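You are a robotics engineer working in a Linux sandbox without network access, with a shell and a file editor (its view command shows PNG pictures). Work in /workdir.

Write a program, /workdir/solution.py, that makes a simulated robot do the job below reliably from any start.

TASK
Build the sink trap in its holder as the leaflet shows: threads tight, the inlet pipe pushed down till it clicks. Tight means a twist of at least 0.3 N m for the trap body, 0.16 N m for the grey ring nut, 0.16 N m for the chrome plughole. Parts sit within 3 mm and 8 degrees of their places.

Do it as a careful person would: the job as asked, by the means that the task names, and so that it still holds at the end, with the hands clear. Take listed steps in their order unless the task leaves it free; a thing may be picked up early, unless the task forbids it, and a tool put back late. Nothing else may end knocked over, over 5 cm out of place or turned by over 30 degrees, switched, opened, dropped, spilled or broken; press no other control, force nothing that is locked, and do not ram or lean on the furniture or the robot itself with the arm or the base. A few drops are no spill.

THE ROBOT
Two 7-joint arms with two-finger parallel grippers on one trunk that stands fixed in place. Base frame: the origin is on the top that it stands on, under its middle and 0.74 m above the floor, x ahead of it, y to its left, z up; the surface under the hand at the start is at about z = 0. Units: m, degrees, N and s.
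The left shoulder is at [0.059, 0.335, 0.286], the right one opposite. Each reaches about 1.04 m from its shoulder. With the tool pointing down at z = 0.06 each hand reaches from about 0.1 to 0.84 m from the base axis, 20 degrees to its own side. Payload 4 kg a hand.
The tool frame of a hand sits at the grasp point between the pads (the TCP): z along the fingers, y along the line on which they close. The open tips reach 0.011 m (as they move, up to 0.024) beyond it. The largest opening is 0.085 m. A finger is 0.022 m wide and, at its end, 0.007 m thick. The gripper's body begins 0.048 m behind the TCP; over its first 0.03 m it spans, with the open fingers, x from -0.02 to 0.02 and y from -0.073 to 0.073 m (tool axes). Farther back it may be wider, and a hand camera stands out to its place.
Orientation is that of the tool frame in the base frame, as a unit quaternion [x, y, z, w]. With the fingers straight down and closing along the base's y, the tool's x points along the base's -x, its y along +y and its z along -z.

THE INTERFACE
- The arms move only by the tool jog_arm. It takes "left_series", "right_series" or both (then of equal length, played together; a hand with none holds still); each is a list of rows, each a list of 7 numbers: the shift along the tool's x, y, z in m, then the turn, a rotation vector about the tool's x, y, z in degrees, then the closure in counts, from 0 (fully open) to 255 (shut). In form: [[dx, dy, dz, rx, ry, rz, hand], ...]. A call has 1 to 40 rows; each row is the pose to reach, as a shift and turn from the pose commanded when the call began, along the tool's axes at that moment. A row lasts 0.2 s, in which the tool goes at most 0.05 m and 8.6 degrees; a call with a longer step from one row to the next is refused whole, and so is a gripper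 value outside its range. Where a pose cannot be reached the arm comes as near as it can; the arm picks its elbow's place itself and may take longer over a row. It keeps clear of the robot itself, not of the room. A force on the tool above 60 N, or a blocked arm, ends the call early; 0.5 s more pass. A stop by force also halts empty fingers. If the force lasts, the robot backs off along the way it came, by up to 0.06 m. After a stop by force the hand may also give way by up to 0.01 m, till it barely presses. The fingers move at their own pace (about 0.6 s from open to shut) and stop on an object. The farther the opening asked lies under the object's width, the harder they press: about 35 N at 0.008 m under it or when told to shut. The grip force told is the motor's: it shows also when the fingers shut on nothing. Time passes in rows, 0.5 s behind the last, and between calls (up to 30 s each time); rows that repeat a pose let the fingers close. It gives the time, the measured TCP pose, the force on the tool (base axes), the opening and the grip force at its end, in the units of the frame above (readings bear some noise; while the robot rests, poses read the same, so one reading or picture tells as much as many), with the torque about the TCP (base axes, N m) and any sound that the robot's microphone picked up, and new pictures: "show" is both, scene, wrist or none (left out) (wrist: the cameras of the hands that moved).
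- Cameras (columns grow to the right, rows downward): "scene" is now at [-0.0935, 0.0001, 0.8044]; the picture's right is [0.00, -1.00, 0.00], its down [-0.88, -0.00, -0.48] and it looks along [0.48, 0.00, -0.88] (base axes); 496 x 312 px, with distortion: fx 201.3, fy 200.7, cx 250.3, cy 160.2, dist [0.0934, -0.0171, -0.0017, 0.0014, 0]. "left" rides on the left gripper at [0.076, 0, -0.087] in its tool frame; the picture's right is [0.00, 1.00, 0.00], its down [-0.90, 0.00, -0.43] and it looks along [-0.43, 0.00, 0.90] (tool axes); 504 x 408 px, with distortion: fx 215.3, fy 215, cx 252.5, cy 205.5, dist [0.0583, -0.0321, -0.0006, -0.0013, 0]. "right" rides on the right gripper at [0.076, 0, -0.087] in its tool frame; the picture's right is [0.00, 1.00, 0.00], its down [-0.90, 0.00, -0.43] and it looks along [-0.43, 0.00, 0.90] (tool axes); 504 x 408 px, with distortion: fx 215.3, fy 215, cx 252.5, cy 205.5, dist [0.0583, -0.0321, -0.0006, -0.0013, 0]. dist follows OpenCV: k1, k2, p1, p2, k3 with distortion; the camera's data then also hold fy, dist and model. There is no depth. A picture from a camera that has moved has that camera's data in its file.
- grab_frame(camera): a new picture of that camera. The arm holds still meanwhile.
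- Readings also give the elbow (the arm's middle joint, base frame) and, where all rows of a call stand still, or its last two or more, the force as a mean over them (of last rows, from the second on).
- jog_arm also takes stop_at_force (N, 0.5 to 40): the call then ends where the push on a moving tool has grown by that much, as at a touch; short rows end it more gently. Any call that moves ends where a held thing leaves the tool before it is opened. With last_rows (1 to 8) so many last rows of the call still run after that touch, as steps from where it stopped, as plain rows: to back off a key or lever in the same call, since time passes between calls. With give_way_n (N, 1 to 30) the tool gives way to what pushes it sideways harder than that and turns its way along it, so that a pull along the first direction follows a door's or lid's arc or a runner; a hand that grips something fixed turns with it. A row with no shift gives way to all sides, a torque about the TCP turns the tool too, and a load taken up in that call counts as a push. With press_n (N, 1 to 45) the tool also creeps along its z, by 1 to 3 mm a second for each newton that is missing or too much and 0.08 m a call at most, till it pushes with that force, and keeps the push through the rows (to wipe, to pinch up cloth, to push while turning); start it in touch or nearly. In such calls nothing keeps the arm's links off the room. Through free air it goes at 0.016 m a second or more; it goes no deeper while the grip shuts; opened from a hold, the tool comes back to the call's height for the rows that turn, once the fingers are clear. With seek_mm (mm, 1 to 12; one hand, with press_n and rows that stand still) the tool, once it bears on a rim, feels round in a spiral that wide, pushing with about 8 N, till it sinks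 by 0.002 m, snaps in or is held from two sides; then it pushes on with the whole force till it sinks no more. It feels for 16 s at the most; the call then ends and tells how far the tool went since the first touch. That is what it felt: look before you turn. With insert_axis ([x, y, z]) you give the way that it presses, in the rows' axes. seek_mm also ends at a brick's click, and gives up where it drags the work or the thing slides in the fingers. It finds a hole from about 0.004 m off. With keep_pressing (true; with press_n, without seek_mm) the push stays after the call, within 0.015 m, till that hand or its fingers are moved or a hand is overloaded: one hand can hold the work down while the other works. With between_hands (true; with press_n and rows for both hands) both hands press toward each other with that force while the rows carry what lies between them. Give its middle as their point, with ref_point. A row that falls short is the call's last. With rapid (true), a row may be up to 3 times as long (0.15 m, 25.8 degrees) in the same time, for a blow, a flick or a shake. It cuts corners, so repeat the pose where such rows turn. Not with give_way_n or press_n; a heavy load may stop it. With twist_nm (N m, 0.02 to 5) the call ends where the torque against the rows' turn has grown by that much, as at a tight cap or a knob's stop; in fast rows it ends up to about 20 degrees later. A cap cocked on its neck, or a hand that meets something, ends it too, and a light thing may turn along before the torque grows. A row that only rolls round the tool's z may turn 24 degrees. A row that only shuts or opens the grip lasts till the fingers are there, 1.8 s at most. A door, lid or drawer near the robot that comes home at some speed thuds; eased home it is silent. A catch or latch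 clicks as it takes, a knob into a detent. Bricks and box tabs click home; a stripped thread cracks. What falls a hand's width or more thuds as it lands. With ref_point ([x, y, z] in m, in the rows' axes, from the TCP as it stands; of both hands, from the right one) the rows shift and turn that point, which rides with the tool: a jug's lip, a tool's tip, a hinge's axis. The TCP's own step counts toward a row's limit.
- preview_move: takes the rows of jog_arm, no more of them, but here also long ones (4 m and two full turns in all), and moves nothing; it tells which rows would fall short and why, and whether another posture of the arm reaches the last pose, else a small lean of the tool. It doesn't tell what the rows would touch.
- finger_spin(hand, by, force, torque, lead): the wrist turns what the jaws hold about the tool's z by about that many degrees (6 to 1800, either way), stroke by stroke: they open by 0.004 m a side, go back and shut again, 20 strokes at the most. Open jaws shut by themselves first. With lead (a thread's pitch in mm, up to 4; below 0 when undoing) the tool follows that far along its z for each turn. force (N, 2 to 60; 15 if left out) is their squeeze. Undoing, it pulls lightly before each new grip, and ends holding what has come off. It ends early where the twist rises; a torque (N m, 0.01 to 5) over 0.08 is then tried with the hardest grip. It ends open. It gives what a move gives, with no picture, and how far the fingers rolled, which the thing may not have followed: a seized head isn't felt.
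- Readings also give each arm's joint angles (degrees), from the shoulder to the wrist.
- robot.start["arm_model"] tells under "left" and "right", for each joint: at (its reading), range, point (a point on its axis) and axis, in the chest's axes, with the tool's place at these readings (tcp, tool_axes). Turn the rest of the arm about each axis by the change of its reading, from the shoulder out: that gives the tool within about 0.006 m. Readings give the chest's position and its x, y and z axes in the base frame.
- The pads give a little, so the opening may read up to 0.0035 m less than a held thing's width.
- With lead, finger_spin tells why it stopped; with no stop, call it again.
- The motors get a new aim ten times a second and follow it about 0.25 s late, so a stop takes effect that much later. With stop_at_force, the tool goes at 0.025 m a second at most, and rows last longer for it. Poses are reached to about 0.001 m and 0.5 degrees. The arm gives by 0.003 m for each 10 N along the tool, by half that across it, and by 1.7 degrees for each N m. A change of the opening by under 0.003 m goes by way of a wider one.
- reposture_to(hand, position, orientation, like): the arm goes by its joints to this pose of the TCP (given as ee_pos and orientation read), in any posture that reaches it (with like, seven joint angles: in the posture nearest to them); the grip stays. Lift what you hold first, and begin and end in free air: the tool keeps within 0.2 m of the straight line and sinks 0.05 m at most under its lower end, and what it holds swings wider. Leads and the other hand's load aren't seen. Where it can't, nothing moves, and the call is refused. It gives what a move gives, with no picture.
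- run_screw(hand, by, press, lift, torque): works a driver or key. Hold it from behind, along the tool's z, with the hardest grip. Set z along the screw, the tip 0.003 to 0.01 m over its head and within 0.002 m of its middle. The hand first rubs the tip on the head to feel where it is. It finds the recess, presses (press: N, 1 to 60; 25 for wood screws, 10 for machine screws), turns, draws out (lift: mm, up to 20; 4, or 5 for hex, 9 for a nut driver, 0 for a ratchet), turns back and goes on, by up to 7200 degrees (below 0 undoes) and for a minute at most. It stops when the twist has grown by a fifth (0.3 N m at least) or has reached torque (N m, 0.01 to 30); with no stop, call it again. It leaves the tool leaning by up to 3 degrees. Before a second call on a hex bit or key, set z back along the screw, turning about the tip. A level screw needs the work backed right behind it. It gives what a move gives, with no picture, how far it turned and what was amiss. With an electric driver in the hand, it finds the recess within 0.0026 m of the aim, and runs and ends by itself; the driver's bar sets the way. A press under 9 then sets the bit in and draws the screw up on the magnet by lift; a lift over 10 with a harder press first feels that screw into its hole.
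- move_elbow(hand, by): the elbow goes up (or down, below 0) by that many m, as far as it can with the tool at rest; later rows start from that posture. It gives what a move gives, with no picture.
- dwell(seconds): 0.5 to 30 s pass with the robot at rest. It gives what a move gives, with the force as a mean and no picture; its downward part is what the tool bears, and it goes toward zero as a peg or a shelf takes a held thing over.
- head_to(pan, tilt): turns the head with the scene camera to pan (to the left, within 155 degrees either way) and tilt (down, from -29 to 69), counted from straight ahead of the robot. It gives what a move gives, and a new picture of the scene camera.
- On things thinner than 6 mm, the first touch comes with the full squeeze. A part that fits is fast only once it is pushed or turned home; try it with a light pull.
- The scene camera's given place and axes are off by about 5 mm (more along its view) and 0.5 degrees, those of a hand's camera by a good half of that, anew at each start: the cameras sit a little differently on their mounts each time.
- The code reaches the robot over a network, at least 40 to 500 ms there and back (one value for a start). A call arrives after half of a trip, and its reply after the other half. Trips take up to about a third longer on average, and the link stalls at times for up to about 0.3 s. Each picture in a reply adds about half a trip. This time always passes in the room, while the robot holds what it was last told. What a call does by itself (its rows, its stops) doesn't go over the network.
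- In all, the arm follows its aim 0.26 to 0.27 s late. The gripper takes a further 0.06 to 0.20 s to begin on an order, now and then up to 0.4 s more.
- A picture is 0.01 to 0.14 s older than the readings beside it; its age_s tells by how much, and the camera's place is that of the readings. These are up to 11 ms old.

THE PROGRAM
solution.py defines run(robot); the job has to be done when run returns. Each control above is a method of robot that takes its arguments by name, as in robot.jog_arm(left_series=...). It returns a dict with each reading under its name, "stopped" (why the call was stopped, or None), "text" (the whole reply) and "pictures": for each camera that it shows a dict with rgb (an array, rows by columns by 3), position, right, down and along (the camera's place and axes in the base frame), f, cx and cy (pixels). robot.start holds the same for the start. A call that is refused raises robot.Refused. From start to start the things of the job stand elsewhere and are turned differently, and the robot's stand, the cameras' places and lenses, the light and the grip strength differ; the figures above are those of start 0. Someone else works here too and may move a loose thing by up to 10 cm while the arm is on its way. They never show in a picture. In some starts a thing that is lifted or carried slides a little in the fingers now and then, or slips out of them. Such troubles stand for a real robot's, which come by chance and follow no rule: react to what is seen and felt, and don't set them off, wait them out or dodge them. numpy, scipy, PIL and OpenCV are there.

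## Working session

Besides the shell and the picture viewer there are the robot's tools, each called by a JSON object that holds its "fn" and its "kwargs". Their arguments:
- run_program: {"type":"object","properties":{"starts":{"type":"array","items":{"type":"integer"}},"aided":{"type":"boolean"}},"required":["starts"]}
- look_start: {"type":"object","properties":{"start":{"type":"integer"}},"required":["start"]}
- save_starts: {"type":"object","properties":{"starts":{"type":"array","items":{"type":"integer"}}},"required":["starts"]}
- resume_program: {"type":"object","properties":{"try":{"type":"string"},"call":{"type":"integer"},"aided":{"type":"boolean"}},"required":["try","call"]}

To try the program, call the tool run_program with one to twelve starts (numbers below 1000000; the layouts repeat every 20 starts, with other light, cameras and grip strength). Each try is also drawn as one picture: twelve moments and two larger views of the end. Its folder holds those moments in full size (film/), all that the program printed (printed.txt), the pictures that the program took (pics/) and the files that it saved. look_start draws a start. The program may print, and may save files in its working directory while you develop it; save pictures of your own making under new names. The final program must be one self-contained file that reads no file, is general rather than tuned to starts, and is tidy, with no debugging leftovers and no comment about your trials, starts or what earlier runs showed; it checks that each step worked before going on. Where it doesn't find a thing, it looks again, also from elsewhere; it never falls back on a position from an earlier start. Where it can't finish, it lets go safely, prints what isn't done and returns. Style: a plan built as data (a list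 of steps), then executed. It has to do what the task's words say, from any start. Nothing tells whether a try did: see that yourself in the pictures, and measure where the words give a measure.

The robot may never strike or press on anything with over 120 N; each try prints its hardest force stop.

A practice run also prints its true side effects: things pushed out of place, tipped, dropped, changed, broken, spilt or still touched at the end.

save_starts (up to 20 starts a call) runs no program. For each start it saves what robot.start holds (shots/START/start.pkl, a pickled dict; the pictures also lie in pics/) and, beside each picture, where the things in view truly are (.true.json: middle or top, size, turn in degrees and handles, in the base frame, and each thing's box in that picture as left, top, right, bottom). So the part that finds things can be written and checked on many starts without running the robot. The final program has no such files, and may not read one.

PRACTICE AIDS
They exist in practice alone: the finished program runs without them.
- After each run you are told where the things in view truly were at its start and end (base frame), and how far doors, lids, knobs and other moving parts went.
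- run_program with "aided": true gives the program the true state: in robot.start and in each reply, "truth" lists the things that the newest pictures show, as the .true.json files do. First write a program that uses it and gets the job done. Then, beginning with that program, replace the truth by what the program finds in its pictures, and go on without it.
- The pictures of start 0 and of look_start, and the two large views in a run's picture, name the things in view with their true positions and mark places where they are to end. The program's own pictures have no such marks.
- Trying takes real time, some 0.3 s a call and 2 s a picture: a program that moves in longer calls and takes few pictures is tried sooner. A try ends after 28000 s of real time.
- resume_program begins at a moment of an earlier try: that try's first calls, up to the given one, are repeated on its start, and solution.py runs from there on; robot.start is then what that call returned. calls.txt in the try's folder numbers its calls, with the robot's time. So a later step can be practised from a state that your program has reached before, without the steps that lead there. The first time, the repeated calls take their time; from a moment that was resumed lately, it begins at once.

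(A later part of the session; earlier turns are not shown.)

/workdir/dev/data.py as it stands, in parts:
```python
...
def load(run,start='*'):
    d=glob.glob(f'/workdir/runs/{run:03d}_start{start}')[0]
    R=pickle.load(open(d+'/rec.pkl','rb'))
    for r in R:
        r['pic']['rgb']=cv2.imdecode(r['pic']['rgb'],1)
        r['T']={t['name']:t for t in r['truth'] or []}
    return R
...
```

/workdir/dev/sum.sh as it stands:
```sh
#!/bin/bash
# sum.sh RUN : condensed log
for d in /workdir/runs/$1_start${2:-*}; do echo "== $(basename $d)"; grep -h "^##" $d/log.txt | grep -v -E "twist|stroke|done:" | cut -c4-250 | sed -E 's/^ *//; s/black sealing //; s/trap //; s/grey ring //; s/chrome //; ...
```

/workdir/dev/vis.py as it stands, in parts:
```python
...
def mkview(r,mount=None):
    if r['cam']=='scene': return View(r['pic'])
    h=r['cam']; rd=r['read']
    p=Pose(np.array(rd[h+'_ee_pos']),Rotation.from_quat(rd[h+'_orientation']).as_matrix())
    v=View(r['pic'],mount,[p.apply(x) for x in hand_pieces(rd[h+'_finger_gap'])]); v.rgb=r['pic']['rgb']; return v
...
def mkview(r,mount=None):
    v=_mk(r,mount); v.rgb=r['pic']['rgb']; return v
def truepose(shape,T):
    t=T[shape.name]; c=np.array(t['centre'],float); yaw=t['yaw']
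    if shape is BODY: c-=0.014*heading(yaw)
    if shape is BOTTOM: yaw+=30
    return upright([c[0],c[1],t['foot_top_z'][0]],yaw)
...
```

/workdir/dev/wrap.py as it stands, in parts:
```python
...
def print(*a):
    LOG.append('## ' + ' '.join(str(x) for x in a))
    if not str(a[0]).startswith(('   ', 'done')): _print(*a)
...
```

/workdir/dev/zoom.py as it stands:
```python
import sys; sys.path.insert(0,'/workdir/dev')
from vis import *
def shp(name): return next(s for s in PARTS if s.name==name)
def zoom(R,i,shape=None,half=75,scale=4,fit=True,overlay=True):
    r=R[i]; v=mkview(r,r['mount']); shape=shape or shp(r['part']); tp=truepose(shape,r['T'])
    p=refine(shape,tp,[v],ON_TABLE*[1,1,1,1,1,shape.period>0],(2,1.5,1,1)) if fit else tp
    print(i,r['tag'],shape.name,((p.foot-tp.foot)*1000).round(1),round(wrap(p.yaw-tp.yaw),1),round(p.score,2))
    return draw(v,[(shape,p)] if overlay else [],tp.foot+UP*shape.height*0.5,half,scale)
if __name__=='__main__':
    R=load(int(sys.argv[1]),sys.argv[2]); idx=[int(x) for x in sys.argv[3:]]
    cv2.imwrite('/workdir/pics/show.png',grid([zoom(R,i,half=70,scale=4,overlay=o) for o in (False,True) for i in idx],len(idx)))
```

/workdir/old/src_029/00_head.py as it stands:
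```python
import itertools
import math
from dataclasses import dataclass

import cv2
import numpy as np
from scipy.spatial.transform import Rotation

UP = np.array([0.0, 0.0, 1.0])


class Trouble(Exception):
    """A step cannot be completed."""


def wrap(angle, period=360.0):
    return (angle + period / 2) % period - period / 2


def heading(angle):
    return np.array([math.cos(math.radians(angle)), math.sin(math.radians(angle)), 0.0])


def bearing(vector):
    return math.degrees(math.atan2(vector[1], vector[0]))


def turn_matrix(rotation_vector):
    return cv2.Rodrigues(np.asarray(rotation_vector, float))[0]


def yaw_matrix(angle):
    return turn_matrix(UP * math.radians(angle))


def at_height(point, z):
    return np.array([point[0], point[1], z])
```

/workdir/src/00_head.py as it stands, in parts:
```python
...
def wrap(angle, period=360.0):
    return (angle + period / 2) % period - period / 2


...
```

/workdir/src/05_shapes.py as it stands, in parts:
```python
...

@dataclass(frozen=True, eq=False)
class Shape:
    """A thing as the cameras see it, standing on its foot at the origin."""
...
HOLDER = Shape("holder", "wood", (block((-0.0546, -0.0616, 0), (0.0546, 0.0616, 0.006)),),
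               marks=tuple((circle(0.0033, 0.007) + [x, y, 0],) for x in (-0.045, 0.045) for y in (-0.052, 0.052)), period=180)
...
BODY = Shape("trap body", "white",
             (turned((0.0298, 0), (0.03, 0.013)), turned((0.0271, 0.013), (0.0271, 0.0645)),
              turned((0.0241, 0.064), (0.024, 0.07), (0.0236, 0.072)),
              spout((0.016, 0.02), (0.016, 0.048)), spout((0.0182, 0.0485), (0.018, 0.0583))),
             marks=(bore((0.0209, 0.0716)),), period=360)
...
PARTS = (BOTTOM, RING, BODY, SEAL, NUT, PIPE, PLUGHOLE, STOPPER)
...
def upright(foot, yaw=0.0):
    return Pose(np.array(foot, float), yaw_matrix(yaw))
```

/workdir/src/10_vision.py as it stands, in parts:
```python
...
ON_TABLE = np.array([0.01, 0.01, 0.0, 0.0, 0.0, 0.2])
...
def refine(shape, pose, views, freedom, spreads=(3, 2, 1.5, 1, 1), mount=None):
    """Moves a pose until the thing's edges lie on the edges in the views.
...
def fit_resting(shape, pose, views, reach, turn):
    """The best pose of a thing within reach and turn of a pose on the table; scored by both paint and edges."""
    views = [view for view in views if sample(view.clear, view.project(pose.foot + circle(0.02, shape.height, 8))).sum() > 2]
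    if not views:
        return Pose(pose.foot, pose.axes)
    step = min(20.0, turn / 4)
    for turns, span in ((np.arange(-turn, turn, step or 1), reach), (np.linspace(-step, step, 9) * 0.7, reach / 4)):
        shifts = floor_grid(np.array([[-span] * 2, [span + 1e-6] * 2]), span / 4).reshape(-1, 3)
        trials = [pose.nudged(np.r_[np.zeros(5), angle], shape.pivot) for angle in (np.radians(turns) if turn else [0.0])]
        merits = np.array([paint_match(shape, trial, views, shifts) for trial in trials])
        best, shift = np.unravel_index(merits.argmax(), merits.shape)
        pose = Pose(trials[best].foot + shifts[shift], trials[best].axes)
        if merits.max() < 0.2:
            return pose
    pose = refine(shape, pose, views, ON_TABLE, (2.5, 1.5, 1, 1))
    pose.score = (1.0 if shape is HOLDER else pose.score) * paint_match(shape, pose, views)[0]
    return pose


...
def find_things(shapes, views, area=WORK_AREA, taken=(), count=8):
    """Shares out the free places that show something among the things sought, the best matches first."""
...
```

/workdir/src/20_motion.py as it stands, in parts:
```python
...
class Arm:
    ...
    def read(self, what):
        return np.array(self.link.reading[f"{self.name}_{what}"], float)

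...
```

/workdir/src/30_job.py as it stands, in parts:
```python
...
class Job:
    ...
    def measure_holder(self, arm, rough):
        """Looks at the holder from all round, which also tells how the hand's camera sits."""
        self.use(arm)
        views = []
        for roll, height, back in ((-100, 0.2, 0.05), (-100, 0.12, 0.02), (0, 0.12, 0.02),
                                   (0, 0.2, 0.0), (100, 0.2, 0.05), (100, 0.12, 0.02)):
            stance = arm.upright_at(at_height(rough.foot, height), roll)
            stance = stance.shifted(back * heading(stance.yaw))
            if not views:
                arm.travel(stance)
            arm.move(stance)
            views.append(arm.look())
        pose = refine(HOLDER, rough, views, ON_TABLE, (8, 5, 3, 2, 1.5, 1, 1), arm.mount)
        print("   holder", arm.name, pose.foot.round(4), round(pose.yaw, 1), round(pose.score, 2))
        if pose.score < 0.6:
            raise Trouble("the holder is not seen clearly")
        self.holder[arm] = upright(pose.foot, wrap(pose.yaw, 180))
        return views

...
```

{"fn": "run_program", "kwargs": {"starts": [21,25], "aided": true}}

```text
start 21: the program ran to its end; ended at 69 s after 36 calls; force stops 0; side effects: none; picture: runs/031_start21/film.png
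truly, at the start (base frame, m): trap bottom middle [0.351, 0.223, 0.026], turned -49.0 degrees; black sealing ring middle [0.265, 0.072, 0.012], turned -108.0 degrees; red seal middle [0.474, 0.116, 0.006], turned -98.0 degrees; blue stopper middle [0.248, -0.192, 0.014], turned -118.0 degrees; trap body middle [0.159, 0.05, 0.036], turned 106.0 degrees; grey ring nut middle [0.196, -0.072, 0.009], turned 122.0 degrees; inlet pipe middle [0.322, -0.177, 0.036], turned 168.0 degrees; chrome plughole middle [0.473, -0.135, 0.014], turned -149.0 degrees; trap leaflet middle [0.631, -0.05, 0.133], turned -91.0 degrees; cross handle middle [0.368, 0.54, 0.142], turned -90.0 degrees; red scrap tray middle [0.298, 0.36, 0.009], turned -90.0 degrees; brass tap head middle [0.368, 0.54, 0.111], turned -90.0 degrees; tap leaflet middle [0.631, 0.52, 0.133], turned -90.0 degrees; seal rest middle [0.265, 0.072, 0.005], turned -108.0 degrees
truly, at the end (base frame, m): trap bottom middle [0.351, 0.223, 0.026], turned -49.0 degrees; black sealing ring middle [0.265, 0.072, 0.012], turned -108.0 degrees; red seal middle [0.474, 0.116, 0.006], turned -98.0 degrees; blue stopper middle [0.248, -0.192, 0.014], turned -118.0 degrees; trap body middle [0.159, 0.05, 0.036], turned 106.0 degrees; grey ring nut middle [0.196, -0.072, 0.009], turned 122.0 degrees; inlet pipe middle [0.322, -0.177, 0.036], turned 168.0 degrees; chrome plughole middle [0.473, -0.135, 0.014], turned -149.0 degrees; cross handle middle [0.368, 0.54, 0.142], turned -90.0 degrees; brass tap head middle [0.368, 0.54, 0.111], turned -90.0 degrees; dark peg middle [0.258, -0.618, 0.065], turned -90.0 degrees; pale dowel middle [0.208, -0.618, 0.049], turned -90.0 degrees; pale dowel middle [0.258, -0.568, 0.049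], turned -90.0 degrees; pale dowel middle [0.208, -0.568, 0.049], turned -90.0 degrees; pale dowel middle [0.158, -0.618, 0.049], turned -90.0 degrees; pale dowel middle [0.158, -0.568, 0.049], turned -90.0 degrees
stopped because the holder is not seen clearly; not done: find the holder and the parts; set the trap bottom into the holder; lay the black ring over its thread; make room for the outlet; screw on the trap body; lay in the red seal; screw on the grey ring nut; push in the inlet pipe till it clicks; screw in the chrome plughole; put in the blue stopper

start 25: the program ran to its end; ended at 72 s after 36 calls; force stops 0; side effects: none; picture: runs/031_start25/film.png
truly, at the start (base frame, m): trap bottom middle [0.231, -0.194, 0.026], turned 131.0 degrees; black sealing ring middle [0.333, 0.064, 0.012], turned -57.0 degrees; red seal middle [0.18, -0.027, 0.006], turned -55.0 degrees; blue stopper middle [0.388, -0.328, 0.014], turned 23.0 degrees; trap body middle [0.455, 0.193, 0.036], turned -77.0 degrees; grey ring nut middle [0.472, -0.053, 0.009], turned 127.0 degrees; inlet pipe middle [0.383, -0.212, 0.036], turned -19.0 degrees; chrome plughole middle [0.349, -0.456, 0.014], turned -111.0 degrees; seal rest middle [0.333, 0.064, 0.005], turned -57.0 degrees; trap leaflet middle [0.632, -0.14, 0.133], turned -91.0 degrees; red scrap tray middle [0.298, 0.26, 0.009], turned -90.0 degrees; pale dowel middle [0.258, -0.668, 0.049], turned -90.0 degrees; cross handle middle [0.368, 0.44, 0.142], turned -90.0 degrees; brass tap head middle [0.368, 0.44, 0.111], turned -90.0 degrees; pale dowel middle [0.208, -0.668, 0.049], turned -90.0 degrees; dark peg middle [0.258, -0.718, 0.065], turned -90.0 degrees
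truly, at the end (base frame, m): trap bottom middle [0.231, -0.194, 0.026], turned 131.0 degrees; black sealing ring middle [0.333, 0.064, 0.012], turned -57.0 degrees; red seal middle [0.18, -0.027, 0.006], turned -55.0 degrees; blue stopper middle [0.388, -0.328, 0.014], turned 23.0 degrees; trap body middle [0.455, 0.193, 0.036], turned -77.0 degrees; grey ring nut middle [0.472, -0.053, 0.009], turned 127.0 degrees; inlet pipe middle [0.383, -0.212, 0.036], turned -19.0 degrees; chrome plughole middle [0.349, -0.456, 0.014], turned -111.0 degrees; cross handle middle [0.368, 0.44, 0.142], turned -90.0 degrees; dark peg middle [0.258, -0.718, 0.065], turned -90.0 degrees; pale dowel middle [0.258, -0.668, 0.049], turned -90.0 degrees; pale dowel middle [0.208, -0.668, 0.049], turned -90.0 degrees; pale dowel middle [0.158, -0.668, 0.049], turned -90.0 degrees; pale dowel middle [0.208, -0.718, 0.049], turned -90.0 degrees; brass tap head middle [0.368, 0.44, 0.111], turned -90.0 degrees; pale dowel middle [0.158, -0.718, 0.049], turned -90.0 degrees
stopped because the holder is not seen clearly; not done: find the holder and the parts; set the trap bottom into the holder; lay the black ring over its thread; make room for the outlet; screw on the trap body; lay in the red seal; screw on the grey ring nut; push in the inlet pipe till it clicks; screw in the chrome plughole; put in the blue stopper
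```

```bash
cd /workdir; dev/sum.sh 031
```

```text
== 031_start21
holder right [0.3612 -0.0296 0. ] -89.8 0.28
== 031_start25
holder right [0.3742 -0.1366 0. ] -90.1 0.45
```

```bash
cd /workdir; python3 - <<'E'
p='src/30_job.py'; s=open(p).read()
s=s.replace('''        pose = refine(HOLDER, rough, views, ON_TABLE, (8, 5, 3, 2, 1.5, 1, 1), arm.mount)
''','''        start = max((refine(HOLDER, upright(rough.foot, rough.yaw + turn), views, ON_TABLE, (8, 5, 3, 3, 2, 2))
                     for turn in (0, 90)), key=lambda pose: pose.score)
        pose = refine(HOLDER, start, views, ON_TABLE, (8, 5, 3, 2, 1.5, 1, 1), arm.mount)
''')
open(p,'w').write(s)
E
cat dev/data.py; cat > dev/t5.py <<'E'
import sys,time; sys.path.insert(0,'/workdir/dev')
from zoom import *
import copy
for run,s in ((31,21),(31,25),(29,20),(29,22),(26,30)):
    R=load(run,s); T={}
    for r in R[:18]: T.update(r['T'])
    vs=[mkview(r) for r in R[:6]]
    t=time.time(); rough=find_things([HOLDER],vs,count=3)[HOLDER]; print(s,rough.foot.round(3),round(rough.yaw),round(rough.score,2),round(time.time()-t,1))
    for a in (6,12):
        if len(R)<a+6: continue
        o=[]
        for turn in (0,90):
            m=np.zeros(6); cv=[mkview(r,m) for r in R[a:a+6]]
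            p0=refine(HOLDER, upright(rough.foot, rough.yaw + turn), cv, ON_TABLE, (8, 5, 3, 3, 2, 2))
            p=refine(HOLDER, upright(rough.foot, rough.yaw + turn), cv, ON_TABLE, (8, 5, 3, 2, 1.5, 1, 1),m)
            o.append(f"{p0.yaw:.0f} {p0.score:.2f} / {p.score:.2f} {p.foot.round(4)}")
        print('  ',o)
E
python3 dev/t5.py
```

```text
import pickle,glob,cv2,numpy as np
def load(run,start='*'):
    d=glob.glob(f'/workdir/runs/{run:03d}_start{start}')[0]
    R=pickle.load(open(d+'/rec.pkl','rb'))
    for r in R:
        r['pic']['rgb']=cv2.imdecode(r['pic']['rgb'],1)
        r['T']={t['name']:t for t in r['truth'] or []}
    return R
def alltruth(R):
    T={}
    for r in R: T.update(r['T'])
    return T
def grid(ims,n):
    ims=list(ims); h=max(i.shape[0] for i in ims); w=max(i.shape[1] for i in ims)
    ims=[np.pad(i,((0,h-i.shape[0]),(0,w-i.shape[1]),(0,0))) for i in ims]
    while len(ims)%n: ims.append(np.zeros_like(ims[0]))
    return np.vstack([np.hstack(ims[i:i+n]) for i in range(0,len(ims),n)])
21 [ 0.359 -0.028  0.   ] -90 0.31 0.6
   ['-90 0.27 / 0.28 [ 0.3612 -0.0296  0.    ]', '0 0.41 / 0.99 [ 0.3683 -0.0293  0.    ]']
25 [ 0.379 -0.139  0.   ] -90 0.3 0.5
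   ['-90 0.17 / 0.45 [ 0.3742 -0.1366  0.    ]', '-0 0.32 / 0.99 [ 0.368  -0.1289  0.    ]']
20 [ 0.376 -0.024  0.   ] -90 0.28 0.6
   ['-90 0.29 / 0.48 [ 0.3754 -0.0228  0.    ]', '0 0.52 / 1.00 [ 0.3689 -0.0303  0.    ]']
   ['-90 0.26 / 0.45 [ 0.3748 -0.0221  0.    ]', '0 0.51 / 1.00 [ 0.3685 -0.0298  0.    ]']
22 [ 0.36  -0.022  0.   ] -90 0.33 0.7
   ['-90 0.23 / 0.49 [ 0.3619 -0.022   0.    ]', '-0 0.44 / 0.99 [ 0.3683 -0.0298  0.    ]']
   ['-90 0.42 / 0.46 [ 0.361  -0.0223  0.    ]', '0 0.54 / 0.99 [ 0.3676 -0.0298  0.    ]']Traceback (most recent call last):
  File "/workdir/dev/t5.py", line 8, in <module>
    t=time.time(); rough=find_things([HOLDER],vs,count=3)[HOLDER]; print(s,rough.foot.round(3),round(rough.yaw),round(rough.score,2),round(time.time()-t,1))
                         ~~~~~~~~~~~~~~~~~~~~~~~~~~~~~~~~^^^^^^^^
KeyError: Shape(name='holder', paint='wood', pieces=(array([[-0.0546, -0.0616,  0.    ],
       [-0.0546, -0.0616,  0.006 ],
       [-0.0546,  0.0616,  0.    ],
       [-0.0546,  0.0616,  0.006 ],
       [ 0.0546, -0.0616,  0.    ],
       [ 0.0546, -0.0616,  0.006 ],
       [ 0.0546,  0.0616,  0.    ],
       [ 0.0546,  0.0616,  0.006 ]]),), marks=((array([[-0.0417    , -0.052     ,  0.007     ],
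       [-0.04175013, -0.05142696,  0.007     ],
       [-0.04189901, -0.05087133,  0.007     ],
       [-0.04214212, -0.05035   ,  0.007     ],
       [-0.04247205, -0.0498788 ,  0.007     ],
       [-0.0428788 , -0.04947205,  0.007     ],
       [-0.04335   , -0.04914212,  0.007     ],
       [-0.04387133, -0.04889901,  0.007     ],
       [-0.04442696, -0.04875013,  0.007     ],
       [-0.045     , -0.0487    ,  0.007     ],
       [-0.04557304, -0.04875013,  0.007     ],
       [-0.04612867, -0.04889901,  0.007     ],
       [-0.04665   , -0.04914212,  0.007     ],
       [-0.0471212 , -0.04947205,  0.007     ],
       [-0.04752795, -0.0498788 ,  0.007     ],
       [-0.04785788, -0.05035   ,  0.007     ],
       [-0.04810099, -0.05087133,  0.007     ],
       [-0.04824987, -0.05142696,  0.007     ],
       [-0.0483    , -0.052     ,  0.007     ],
       [-0.04824987, -0.05257304,  0.007     ],
       [-0.04810099, -0.05312867,  0.007     ],
       [-0.04785788, -0.05365   ,  0.007     ],
       [-0.04752795, -0.0541212 ,  0.007     ],
       [-0.0471212 , -0.05452795,  0.007     ],
       [-0.04665   , -0.05485788,  0.007     ],
       [-0.04612867, -0.05510099,  0.007     ],
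       [-0.04557304, -0.05524987,  0.007     ],
       [-0.045     , -0.0553    ,  0.007     ],
       [-0.04442696, -0.05524987,  0.007     ],
       [-0.04387133, -0.05510099,  0.007     ],
       [-0.04335   , -0.05485788,  0.007     ],
       [-0.0428788 , -0.05452795,  0.007     ],
       [-0.04247205, -0.0541212 ,  0.007     ],
       [-0.04214212, -0.05365   ,  0.007     ],
       [-0.04189901, -0.05312867,  0.007     ],
       [-0.04175013, -0.05257304,  0.007     ]]),), (array([[-0.0417    ,  0.052     ,  0.007     ],
       [-0.04175013,  0.05257304,  0.007     ],
       [-0.04189901,  0.05312867,  0.007     ],
       [-0.04214212,  0.05365   ,  0.007     ],
       [-0.04247205,  0.0541212 ,  0.007     ],
       [-0.0428788 ,  0.05452795,  0.007     ],
       [-0.04335   ,  0.05485788,  0.007     ],
       [-0.04387133,  0.05510099,  0.007     ],
       [-0.04442696,  0.05524987,  0.007     ],
       [-0.045     ,  0.0553    ,  0.007     ],
       [-0.04557304,  0.05524987,  0.007     ],
       [-0.04612867,  0.05510099,  0.007     ],
       [-0.04665   ,  0.05485788,  0.007     ],
       [-0.0471212 ,  0.05452795,  0.007     ],
       [-0.04752795,  0.0541212 ,  0.007     ],
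       [-0.04785788,  0.05365   ,  0.007     ],
       [-0.04810099,  0.05312867,  0.007     ],
       [-0.04824987,  0.05257304,  0.007     ],
       [-0.0483    ,  0.052     ,  0.007     ],
       [-0.04824987,  0.05142696,  0.007     ],
       [-0.04810099,  0.05087133,  0.007     ],
       [-0.04785788,  0.05035   ,  0.007     ],
       [-0.04752795,  0.0498788 ,  0.007     ],
       [-0.0471212 ,  0.04947205,  0.007     ],
       [-0.04665   ,  0.04914212,  0.007     ],
       [-0.04612867,  0.04889901,  0.007     ],
       [-0.04557304,  0.04875013,  0.007     ],
       [-0.045     ,  0.0487    ,  0.007     ],
       [-0.04442696,  0.04875013,  0.007     ],
       [-0.04387133,  0.04889901,  0.007     ],
       [-0.04335   ,  0.04914212,  0.007     ],
       [-0.0428788 ,  0.04947205,  0.007     ],
       [-0.04247205,  0.0498788 ,  0.007     ],
       [-0.04214212,  0.05035   ,  0.007     ],
       [-0.04189901,  0.05087133,  0.007     ],
       [-0.04175013,  0.05142696,  0.007     ]]),), (array([[ 0.0483    , -0.052     ,  0.007     ],
       [ 0.04824987, -0.05142696,  0.007     ],
       [ 0.04810099, -0.05087133,  0.007     ],
       [ 0.04785788, -0.05035   ,  0.007     ],
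       [ 0.04752795, -0.0498788 ,  0.007     ],
       [ 0.0471212 , -0.04947205,  0.007     ],
       [ 0.04665   , -0.04914212,  0.007     ],
       [ 0.04612867, -0.04889901,  0.007     ],
       [ 0.04557304, -0.04875013,  0.007     ],
       [ 0.045     , -0.0487    ,  0.007     ],
       [ 0.04442696, -0.04875013,  0.007     ],
       [ 0.04387133, -0.04889901,  0.007     ],
       [ 0.04335   , -0.04914212,  0.007     ],
       [ 0.0428788 , -0.04947205,  0.007     ],
       [ 0.04247205, -0.0498788 ,  0.007     ],
       [ 0.04214212, -0.05035   ,  0.007     ],
       [ 0.04189901, -0.05087133,  0.007     ],
       [ 0.04175013, -0.05142696,  0.007     ],
       [ 0.0417    , -0.052     ,  0.007     ],
       [ 0.04175013, -0.05257304,  0.007     ],
       [ 0.04189901, -0.05312867,  0.007     ],
       [ 0.04214212, -0.05365   ,  0.007     ],
       [ 0.04247205, -0.0541212 ,  0.007     ],
       [ 0.0428788 , -0.05452795,  0.007     ],
       [ 0.04335   , -0.05485788,  0.007     ],
       [ 0.04387133, -0.05510099,  0.007     ],
       [ 0.04442696, -0.05524987,  0.007     ],
       [ 0.045     , -0.0553    ,  0.007     ],
       [ 0.04557304, -0.05524987,  0.007     ],
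       [ 0.04612867, -0.05510099,  0.007     ],
       [ 0.04665   , -0.05485788,  0.007     ],
       [ 0.0471212 , -0.05452795,  0.007     ],
       [ 0.04752795, -0.0541212 ,  0.007     ],
       [ 0.04785788, -0.05365   ,  0.007     ],
       [ 0.04810099, -0.05312867,  0.007     ],
       [ 0.04824987, -0.05257304,  0.007     ]]),), (array([[0.0483    , 0.052     , 0.007     ],
       [0.04824987, 0.05257304, 0.007     ],
       [0.04810099, 0.05312867, 0.007     ],
       [0.04785788, 0.05365   , 0.007     ],
       [0.04752795, 0.0541212 , 0.007     ],
       [0.0471212 , 0.05452795, 0.007     ],
       [0.04665   , 0.05485788, 0.007     ],
       [0.04612867, 0.05510099, 0.007     ],
       [0.04557304, 0.05524987, 0.007     ],
       [0.045     , 0.0553    , 0.007     ],
       [0.04442696, 0.05524987, 0.007     ],
       [0.04387133, 0.05510099, 0.007     ],
       [0.04335   , 0.05485788, 0.007     ],
       [0.0428788 , 0.05452795, 0.007     ],
       [0.04247205, 0.0541212 , 0.007     ],
       [0.04214212, 0.05365   , 0.007     ],
       [0.04189901, 0.05312867, 0.007     ],
       [0.04175013, 0.05257304, 0.007     ],
       [0.0417    , 0.052     , 0.007     ],
       [0.04175013, 0.05142696, 0.007     ],
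       [0.04189901, 0.05087133, 0.007     ],
       [0.04214212, 0.05035   , 0.007     ],
       [0.04247205, 0.0498788 , 0.007     ],
       [0.0428788 , 0.04947205, 0.007     ],
       [0.04335   , 0.04914212, 0.007     ],
       [0.04387133, 0.04889901, 0.007     ],
       [0.04442696, 0.04875013, 0.007     ],
       [0.045     , 0.0487    , 0.007     ],
       [0.04557304, 0.04875013, 0.007     ],
       [0.04612867, 0.04889901, 0.007     ],
       [0.04665   , 0.04914212, 0.007     ],
       [0.0471212 , 0.04947205, 0.007     ],
       [0.04752795, 0.0498788 , 0.007     ],
       [0.04785788, 0.05035   , 0.007     ],
       [0.04810099, 0.05087133, 0.007     ],
       [0.04824987, 0.05142696, 0.007     ]]),)), period=180)
```

```bash
cd /workdir; python3 - <<'E'
p='src/10_vision.py'; s=open(p).read()
s=s.replace("    step = min(20.0, turn / 4)\n","    step = min(15.0 if shape is BODY else 7.5, turn / 4)\n")
open(p,'w').write(s)
p='src/05_shapes.py'; s=open(p).read()
s=s.replace("@dataclass(frozen=True, eq=False)\nclass Shape","@dataclass(frozen=True, eq=False, repr=False)\nclass Shape")
open(p,'w').write(s)
E
cat > dev/t5.py <<'E'
import sys,time; sys.path.insert(0,'/workdir/dev')
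from zoom import *
L=[(31,21),(31,25),(29,20),(29,22),(26,30)]+[(23,s) for s in range(20,30)]
for run,s in L[int(sys.argv[1])::2]:
    R=load(run,s); T={}
    for r in R[:6]: T.update(r['T'])
    if run==23: print([r['tag'] for r in R[:8]]) if s==20 else 0
    vs=[mkview(r) for r in R[:6]]
    t=time.time(); rough=find_things([HOLDER],vs,count=3).get(HOLDER)
    if rough is None: print(run,s,'NO HOLDER'); continue
    F=find_things(PARTS,vs,taken=[rough.foot])
    o=[f"{np.linalg.norm((F[sh].foot-truepose(sh,T).foot))*1000:.0f}/{F[sh].score:.2f}" if sh in F and sh.name in T else 'MISS' for sh in PARTS]
    print(run,s,rough.foot.round(3)[:2],round(rough.yaw),round(rough.score,2),o,round(wrap(F[BODY].yaw-truepose(BODY,T).yaw)) if BODY in F else '',round(time.time()-t,1))
E
python3 dev/t5.py 0 > /tmp/a 2>&1 & python3 dev/t5.py 1 > /tmp/b 2>&1; wait; cut -c1-200 /tmp/a /tmp/b
```

```text
31 21 [ 0.369 -0.022] 0 0.43 ['5/0.42', 'MISS', 'MISS', '4/0.39', 'MISS', '7/0.45', '8/0.44', '7/0.61']  14.9
29 20 [ 0.369 -0.024] 0 0.49 ['6/0.46', '5/0.27', '7/0.42', '6/0.72', '1/0.43', '2/0.37', '1/0.62', '2/0.60'] 0 8.2
26 30 [ 0.369 -0.076] -1 0.46 ['5/0.46', '5/0.25', '5/0.47', 'MISS', '2/0.38', 'MISS', '2/0.40', '4/0.59'] 0 10.5
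23 21 [ 0.363 -0.03 ] 0 0.48 ['MISS', '6/0.27', '6/0.33', '3/0.26', '6/0.27', '11/0.52', '4/0.37', '9/0.62'] -1 10.3
23 23 [ 0.369 -0.132] 0 0.41 ['17/0.39', 'MISS', 'MISS', 'MISS', 'MISS', 'MISS', '0/0.33', '3/0.40']  7.8
23 25 [ 0.366 -0.131] 0 0.7 ['9/0.44', '2/0.37', '2/0.34', '3/0.57', '2/0.37', '2/0.50', '9/0.75', '2/0.49'] 0 9.4
23 27 [ 0.372 -0.036] 0 0.41 ['6/0.25', 'MISS', 'MISS', '9/0.25', '8/0.30', 'MISS', '8/0.72', '9/0.35']  9.2
23 29 [ 0.371 -0.033] 0 0.45 ['MISS', '11/0.27', 'MISS', '4/0.33', 'MISS', '2/0.51', '120/0.62', '3/0.48']  12.0
31 25 [ 0.372 -0.132] 0 0.49 ['6/0.32', '2/0.37', '2/0.49', '3/0.34', '3/0.40', '5/0.35', '2/0.39', '3/0.43'] 0 14.7
29 22 [ 0.367 -0.028] 0 0.59 ['3/0.41', '1/0.64', '3/0.36', '1/0.38', '1/0.35', '2/0.41', '2/0.57', '3/0.54'] 0 9.9
['scene', 'survey', 'survey', 'survey', 'holder', 'holder', 'holder', 'holder']
23 20 [ 0.374 -0.026] 0 0.51 ['6/0.32', '6/0.31', '7/0.42', '5/0.33', '7/0.54', '6/0.48', '6/0.77', '7/0.59'] 0 9.2
23 22 [ 0.369 -0.028] 0 0.5 ['MISS', '2/0.32', '3/0.28', '1/0.25', '1/0.28', '141/0.42', 'MISS', '10/0.55'] 0 10.6
23 24 [ 0.368 -0.031] 0 0.69 ['1/0.59', '2/0.60', '2/0.42', '3/0.45', '1/0.56', '5/0.43', '2/0.53', '1/0.55'] 1 11.7
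23 26 [ 0.369 -0.028] 0 0.37 ['MISS', '11/0.52', 'MISS', 'MISS', '183/0.33', '13/0.40', '168/0.65', '5/0.27']  10.5
23 28 [0.265 0.018] 0 0.62 ['3/0.56', '4/0.29', '3/0.37', '2/0.27', '5/0.55', '2/0.37', '5/0.55', '4/0.50'] -1 9.9
```

```bash
cd /workdir && ls && ls dev src old && wc -l src/*.py && cat dev/t5.py
```

```text
__pycache__
build.sh
dev
old
pics
runs
shots
solution.py
src
start0
tab.py
dev:
c1.py
cal1.py
cal2.py
cal3.py
data.py
det1.py
e1.py
e10.py
e11.py
e12.py
e13.py
e14.py
e15.py
e2.py
e3.py
e4.py
e5.py
e6.py
e7.py
e8.py
e9.py
hex.py
k1.py
k2.py
kin.py
lib0.py
lib1.py
prof.py
prof2.py
q1.py
q2.py
rec.py
s1.py
s2.py
s3.py
show.py
sum.sh
t1.py
t2.py
t3.py
t4.py
t5.py
times.py
tune.py
util.py
vis.py
wrap.py
x1.py
zoom.py

old:
src_029

src:
00_head.py
05_shapes.py
10_vision.py
20_motion.py
25_table.py
30_job.py
   47 src/00_head.py
  116 src/05_shapes.py
  300 src/10_vision.py
  207 src/20_motion.py
   64 src/25_table.py
  600 src/30_job.py
 1334 total
import sys,time; sys.path.insert(0,'/workdir/dev')
from zoom import *
L=[(31,21),(31,25),(29,20),(29,22),(26,30)]+[(23,s) for s in range(20,30)]
for run,s in L[int(sys.argv[1])::2]:
    R=load(run,s); T={}
    for r in R[:6]: T.update(r['T'])
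    if run==23: print([r['tag'] for r in R[:8]]) if s==20 else 0
    vs=[mkview(r) for r in R[:6]]
    t=time.time(); rough=find_things([HOLDER],vs,count=3).get(HOLDER)
    if rough is None: print(run,s,'NO HOLDER'); continue
    F=find_things(PARTS,vs,taken=[rough.foot])
    o=[f"{np.linalg.norm((F[sh].foot-truepose(sh,T).foot))*1000:.0f}/{F[sh].score:.2f}" if sh in F and sh.name in T else 'MISS' for sh in PARTS]
    print(run,s,rough.foot.round(3)[:2],round(rough.yaw),round(rough.score,2),o,round(wrap(F[BODY].yaw-truepose(BODY,T).yaw)) if BODY in F else '',round(time.time()-t,1))
```

```bash
cd /workdir && cat src/00_head.py src/05_shapes.py
```

```text
import contextlib
import itertools
import math
import re
from dataclasses import dataclass

import cv2
import numpy as np
from scipy.spatial.transform import Rotation

UP = np.array([0.0, 0.0, 1.0])


class Trouble(Exception):
    """A step cannot be completed."""


class Astray(Trouble):
    """A part is not where it was thought to be."""

    def __init__(self, shape):
        super().__init__(f"the {shape.name} has gone astray")
        self.shape = shape


def wrap(angle, period=360.0):
    return (angle + period / 2) % period - period / 2


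def heading(angle):
    return np.array([math.cos(math.radians(angle)), math.sin(math.radians(angle)), 0.0])


def bearing(vector):
    return math.degrees(math.atan2(vector[1], vector[0]))


def turn_matrix(rotation_vector):
    return cv2.Rodrigues(np.asarray(rotation_vector, float))[0]


def yaw_matrix(angle):
    return turn_matrix(UP * math.radians(angle))


def at_height(point, z):
    return np.array([point[0], point[1], z])


# ---------------------------------------------------------------- shapes


def circle(radius, z, corners=36):
    angles = np.arange(corners) * 2 * np.pi / corners
    return np.c_[radius * np.cos(angles), radius * np.sin(angles), np.full(corners, z)]


def turned(*profile):
    """The convex piece through circles given as (radius, height)."""
    return np.vstack([circle(radius, z) for radius, z in profile])


def bore(*profile):
    """The opening that is seen through circles given as (radius, height)."""
    return tuple(circle(radius, z) for radius, z in profile)


def block(low, high):
    return np.array([[x, y, z] for x in (low[0], high[0]) for y in (low[1], high[1]) for z in (low[2], high[2])])


def spout(*profile):
    """A turned piece along x, at the height of the trap body's outlet."""
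    return turned(*profile)[:, [2, 0, 1]] + [0, 0, 0.035]


@dataclass(frozen=True, eq=False, repr=False)
class Shape:
    """A thing as the cameras see it, standing on its foot at the origin."""
    name: str
    paint: str
    pieces: tuple  # convex pieces that make up its outline
    marks: tuple = ()  # round edges seen from above: its opening, screw heads
    period: float = 0.0  # it looks the same after a turn by this angle; 0 for a round thing

    @property
    def height(self):
        return max(piece[:, 2].max() for piece in self.pieces)

    @property
    def pivot(self):
        return 0.7 * self.height

    @property
    def radius(self):
        """Of its round pieces."""
        return max(piece[:, 0].max() for piece in self.pieces if np.allclose(piece[:, :2].mean(axis=0), 0))


HOLDER = Shape("holder", "wood", (block((-0.0546, -0.0616, 0), (0.0546, 0.0616, 0.006)),),
               marks=tuple((circle(0.0033, 0.007) + [x, y, 0],) for x in (-0.045, 0.045) for y in (-0.052, 0.052)), period=180)
REST = Shape("ring's rest", "wood", (block((-0.038, -0.012, 0), (0.038, 0.012, 0.010)),), period=180)
BOTTOM = Shape("trap bottom", "white",
               (np.vstack([circle(0.0284, 0, 6), circle(0.0288, 0.016, 6)]),
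                turned((0.028, 0.015), (0.029, 0.017), (0.0291, 0.038)),
                turned((0.0252, 0.038), (0.0252, 0.0505), (0.0233, 0.0524))),
               marks=(bore((0.0214, 0.052)),), period=60)
RING = Shape("black sealing ring", "black", (turned((0.0292, 0.0005), (0.0299, 0.002), (0.0292, 0.0037)),),
             marks=(bore((0.026, 0.001), (0.0258, 0.003)),))
BODY = Shape("trap body", "white",
             (turned((0.0298, 0), (0.03, 0.013)), turned((0.0271, 0.013), (0.0271, 0.0645)),
              turned((0.0241, 0.064), (0.024, 0.07), (0.0236, 0.072)),
              spout((0.016, 0.02), (0.016, 0.048)), spout((0.0182, 0.0485), (0.018, 0.0583))),
             marks=(bore((0.0209, 0.0716)),), period=360)
SEAL = Shape("red seal", "red", (turned((0.0195, 0), (0.0201, 0.005), (0.0201, 0.0107)),),
             marks=(bore((0.0173, 0.0106), (0.0176, 0)),))
NUT = Shape("grey ring nut", "grey", (turned((0.0285, 0), (0.029, 0.016), (0.0275, 0.018)),),
            marks=(bore((0.0178, 0.0176), (0.0167, 0.016)),))
PIPE = Shape("inlet pipe", "white",
             (turned((0.0158, 0), (0.0165, 0.05)), turned((0.02, 0.05), (0.0244, 0.0533), (0.0246, 0.0722))),
             marks=(bore((0.0205, 0.071)),))
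PLUGHOLE = Shape("chrome plughole", "chrome",
                 (turned((0.018, 0), (0.019, 0.02)), turned((0.029, 0.02), (0.0288, 0.025), (0.028, 0.0274))),
                 marks=(bore((0.017, 0.0263)),))
STOPPER = Shape("blue stopper", "blue",
                (turned((0.0145, 0), (0.016, 0.009)), turned((0.0203, 0.009), (0.021, 0.012)),
                 turned((0.007, 0.012), (0.0067, 0.027))))
PARTS = (BOTTOM, RING, BODY, SEAL, NUT, PIPE, PLUGHOLE, STOPPER)


@dataclass
class Pose:
    """Where a thing's foot is, and how the thing is turned."""
    foot: np.ndarray
    axes: np.ndarray
    score: float = 0.0

    @property
    def yaw(self):
        return bearing(self.axes[:, 0])

    @property
    def tilt(self):
        return math.degrees(math.acos(min(1.0, self.axes[2, 2])))

    def apply(self, points):
        return points @ self.axes.T + self.foot

    def carrying(self, other):
        """The pose of something whose pose is given in this one's frame."""
        return Pose(self.apply(other.foot), self.axes @ other.axes, other.score)

    def inverse(self):
        return Pose(-self.foot @ self.axes, self.axes.T)

    def nudged(self, change, pivot):
        """Shifted, and turned about a point on its axis at the height of the pivot."""
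        axes = turn_matrix(change[3:]) @ self.axes
        return Pose(self.foot + change[:3] + pivot * (self.axes - axes)[:, 2], axes)


def upright(foot, yaw=0.0):
    return Pose(np.array(foot, float), yaw_matrix(yaw))
```

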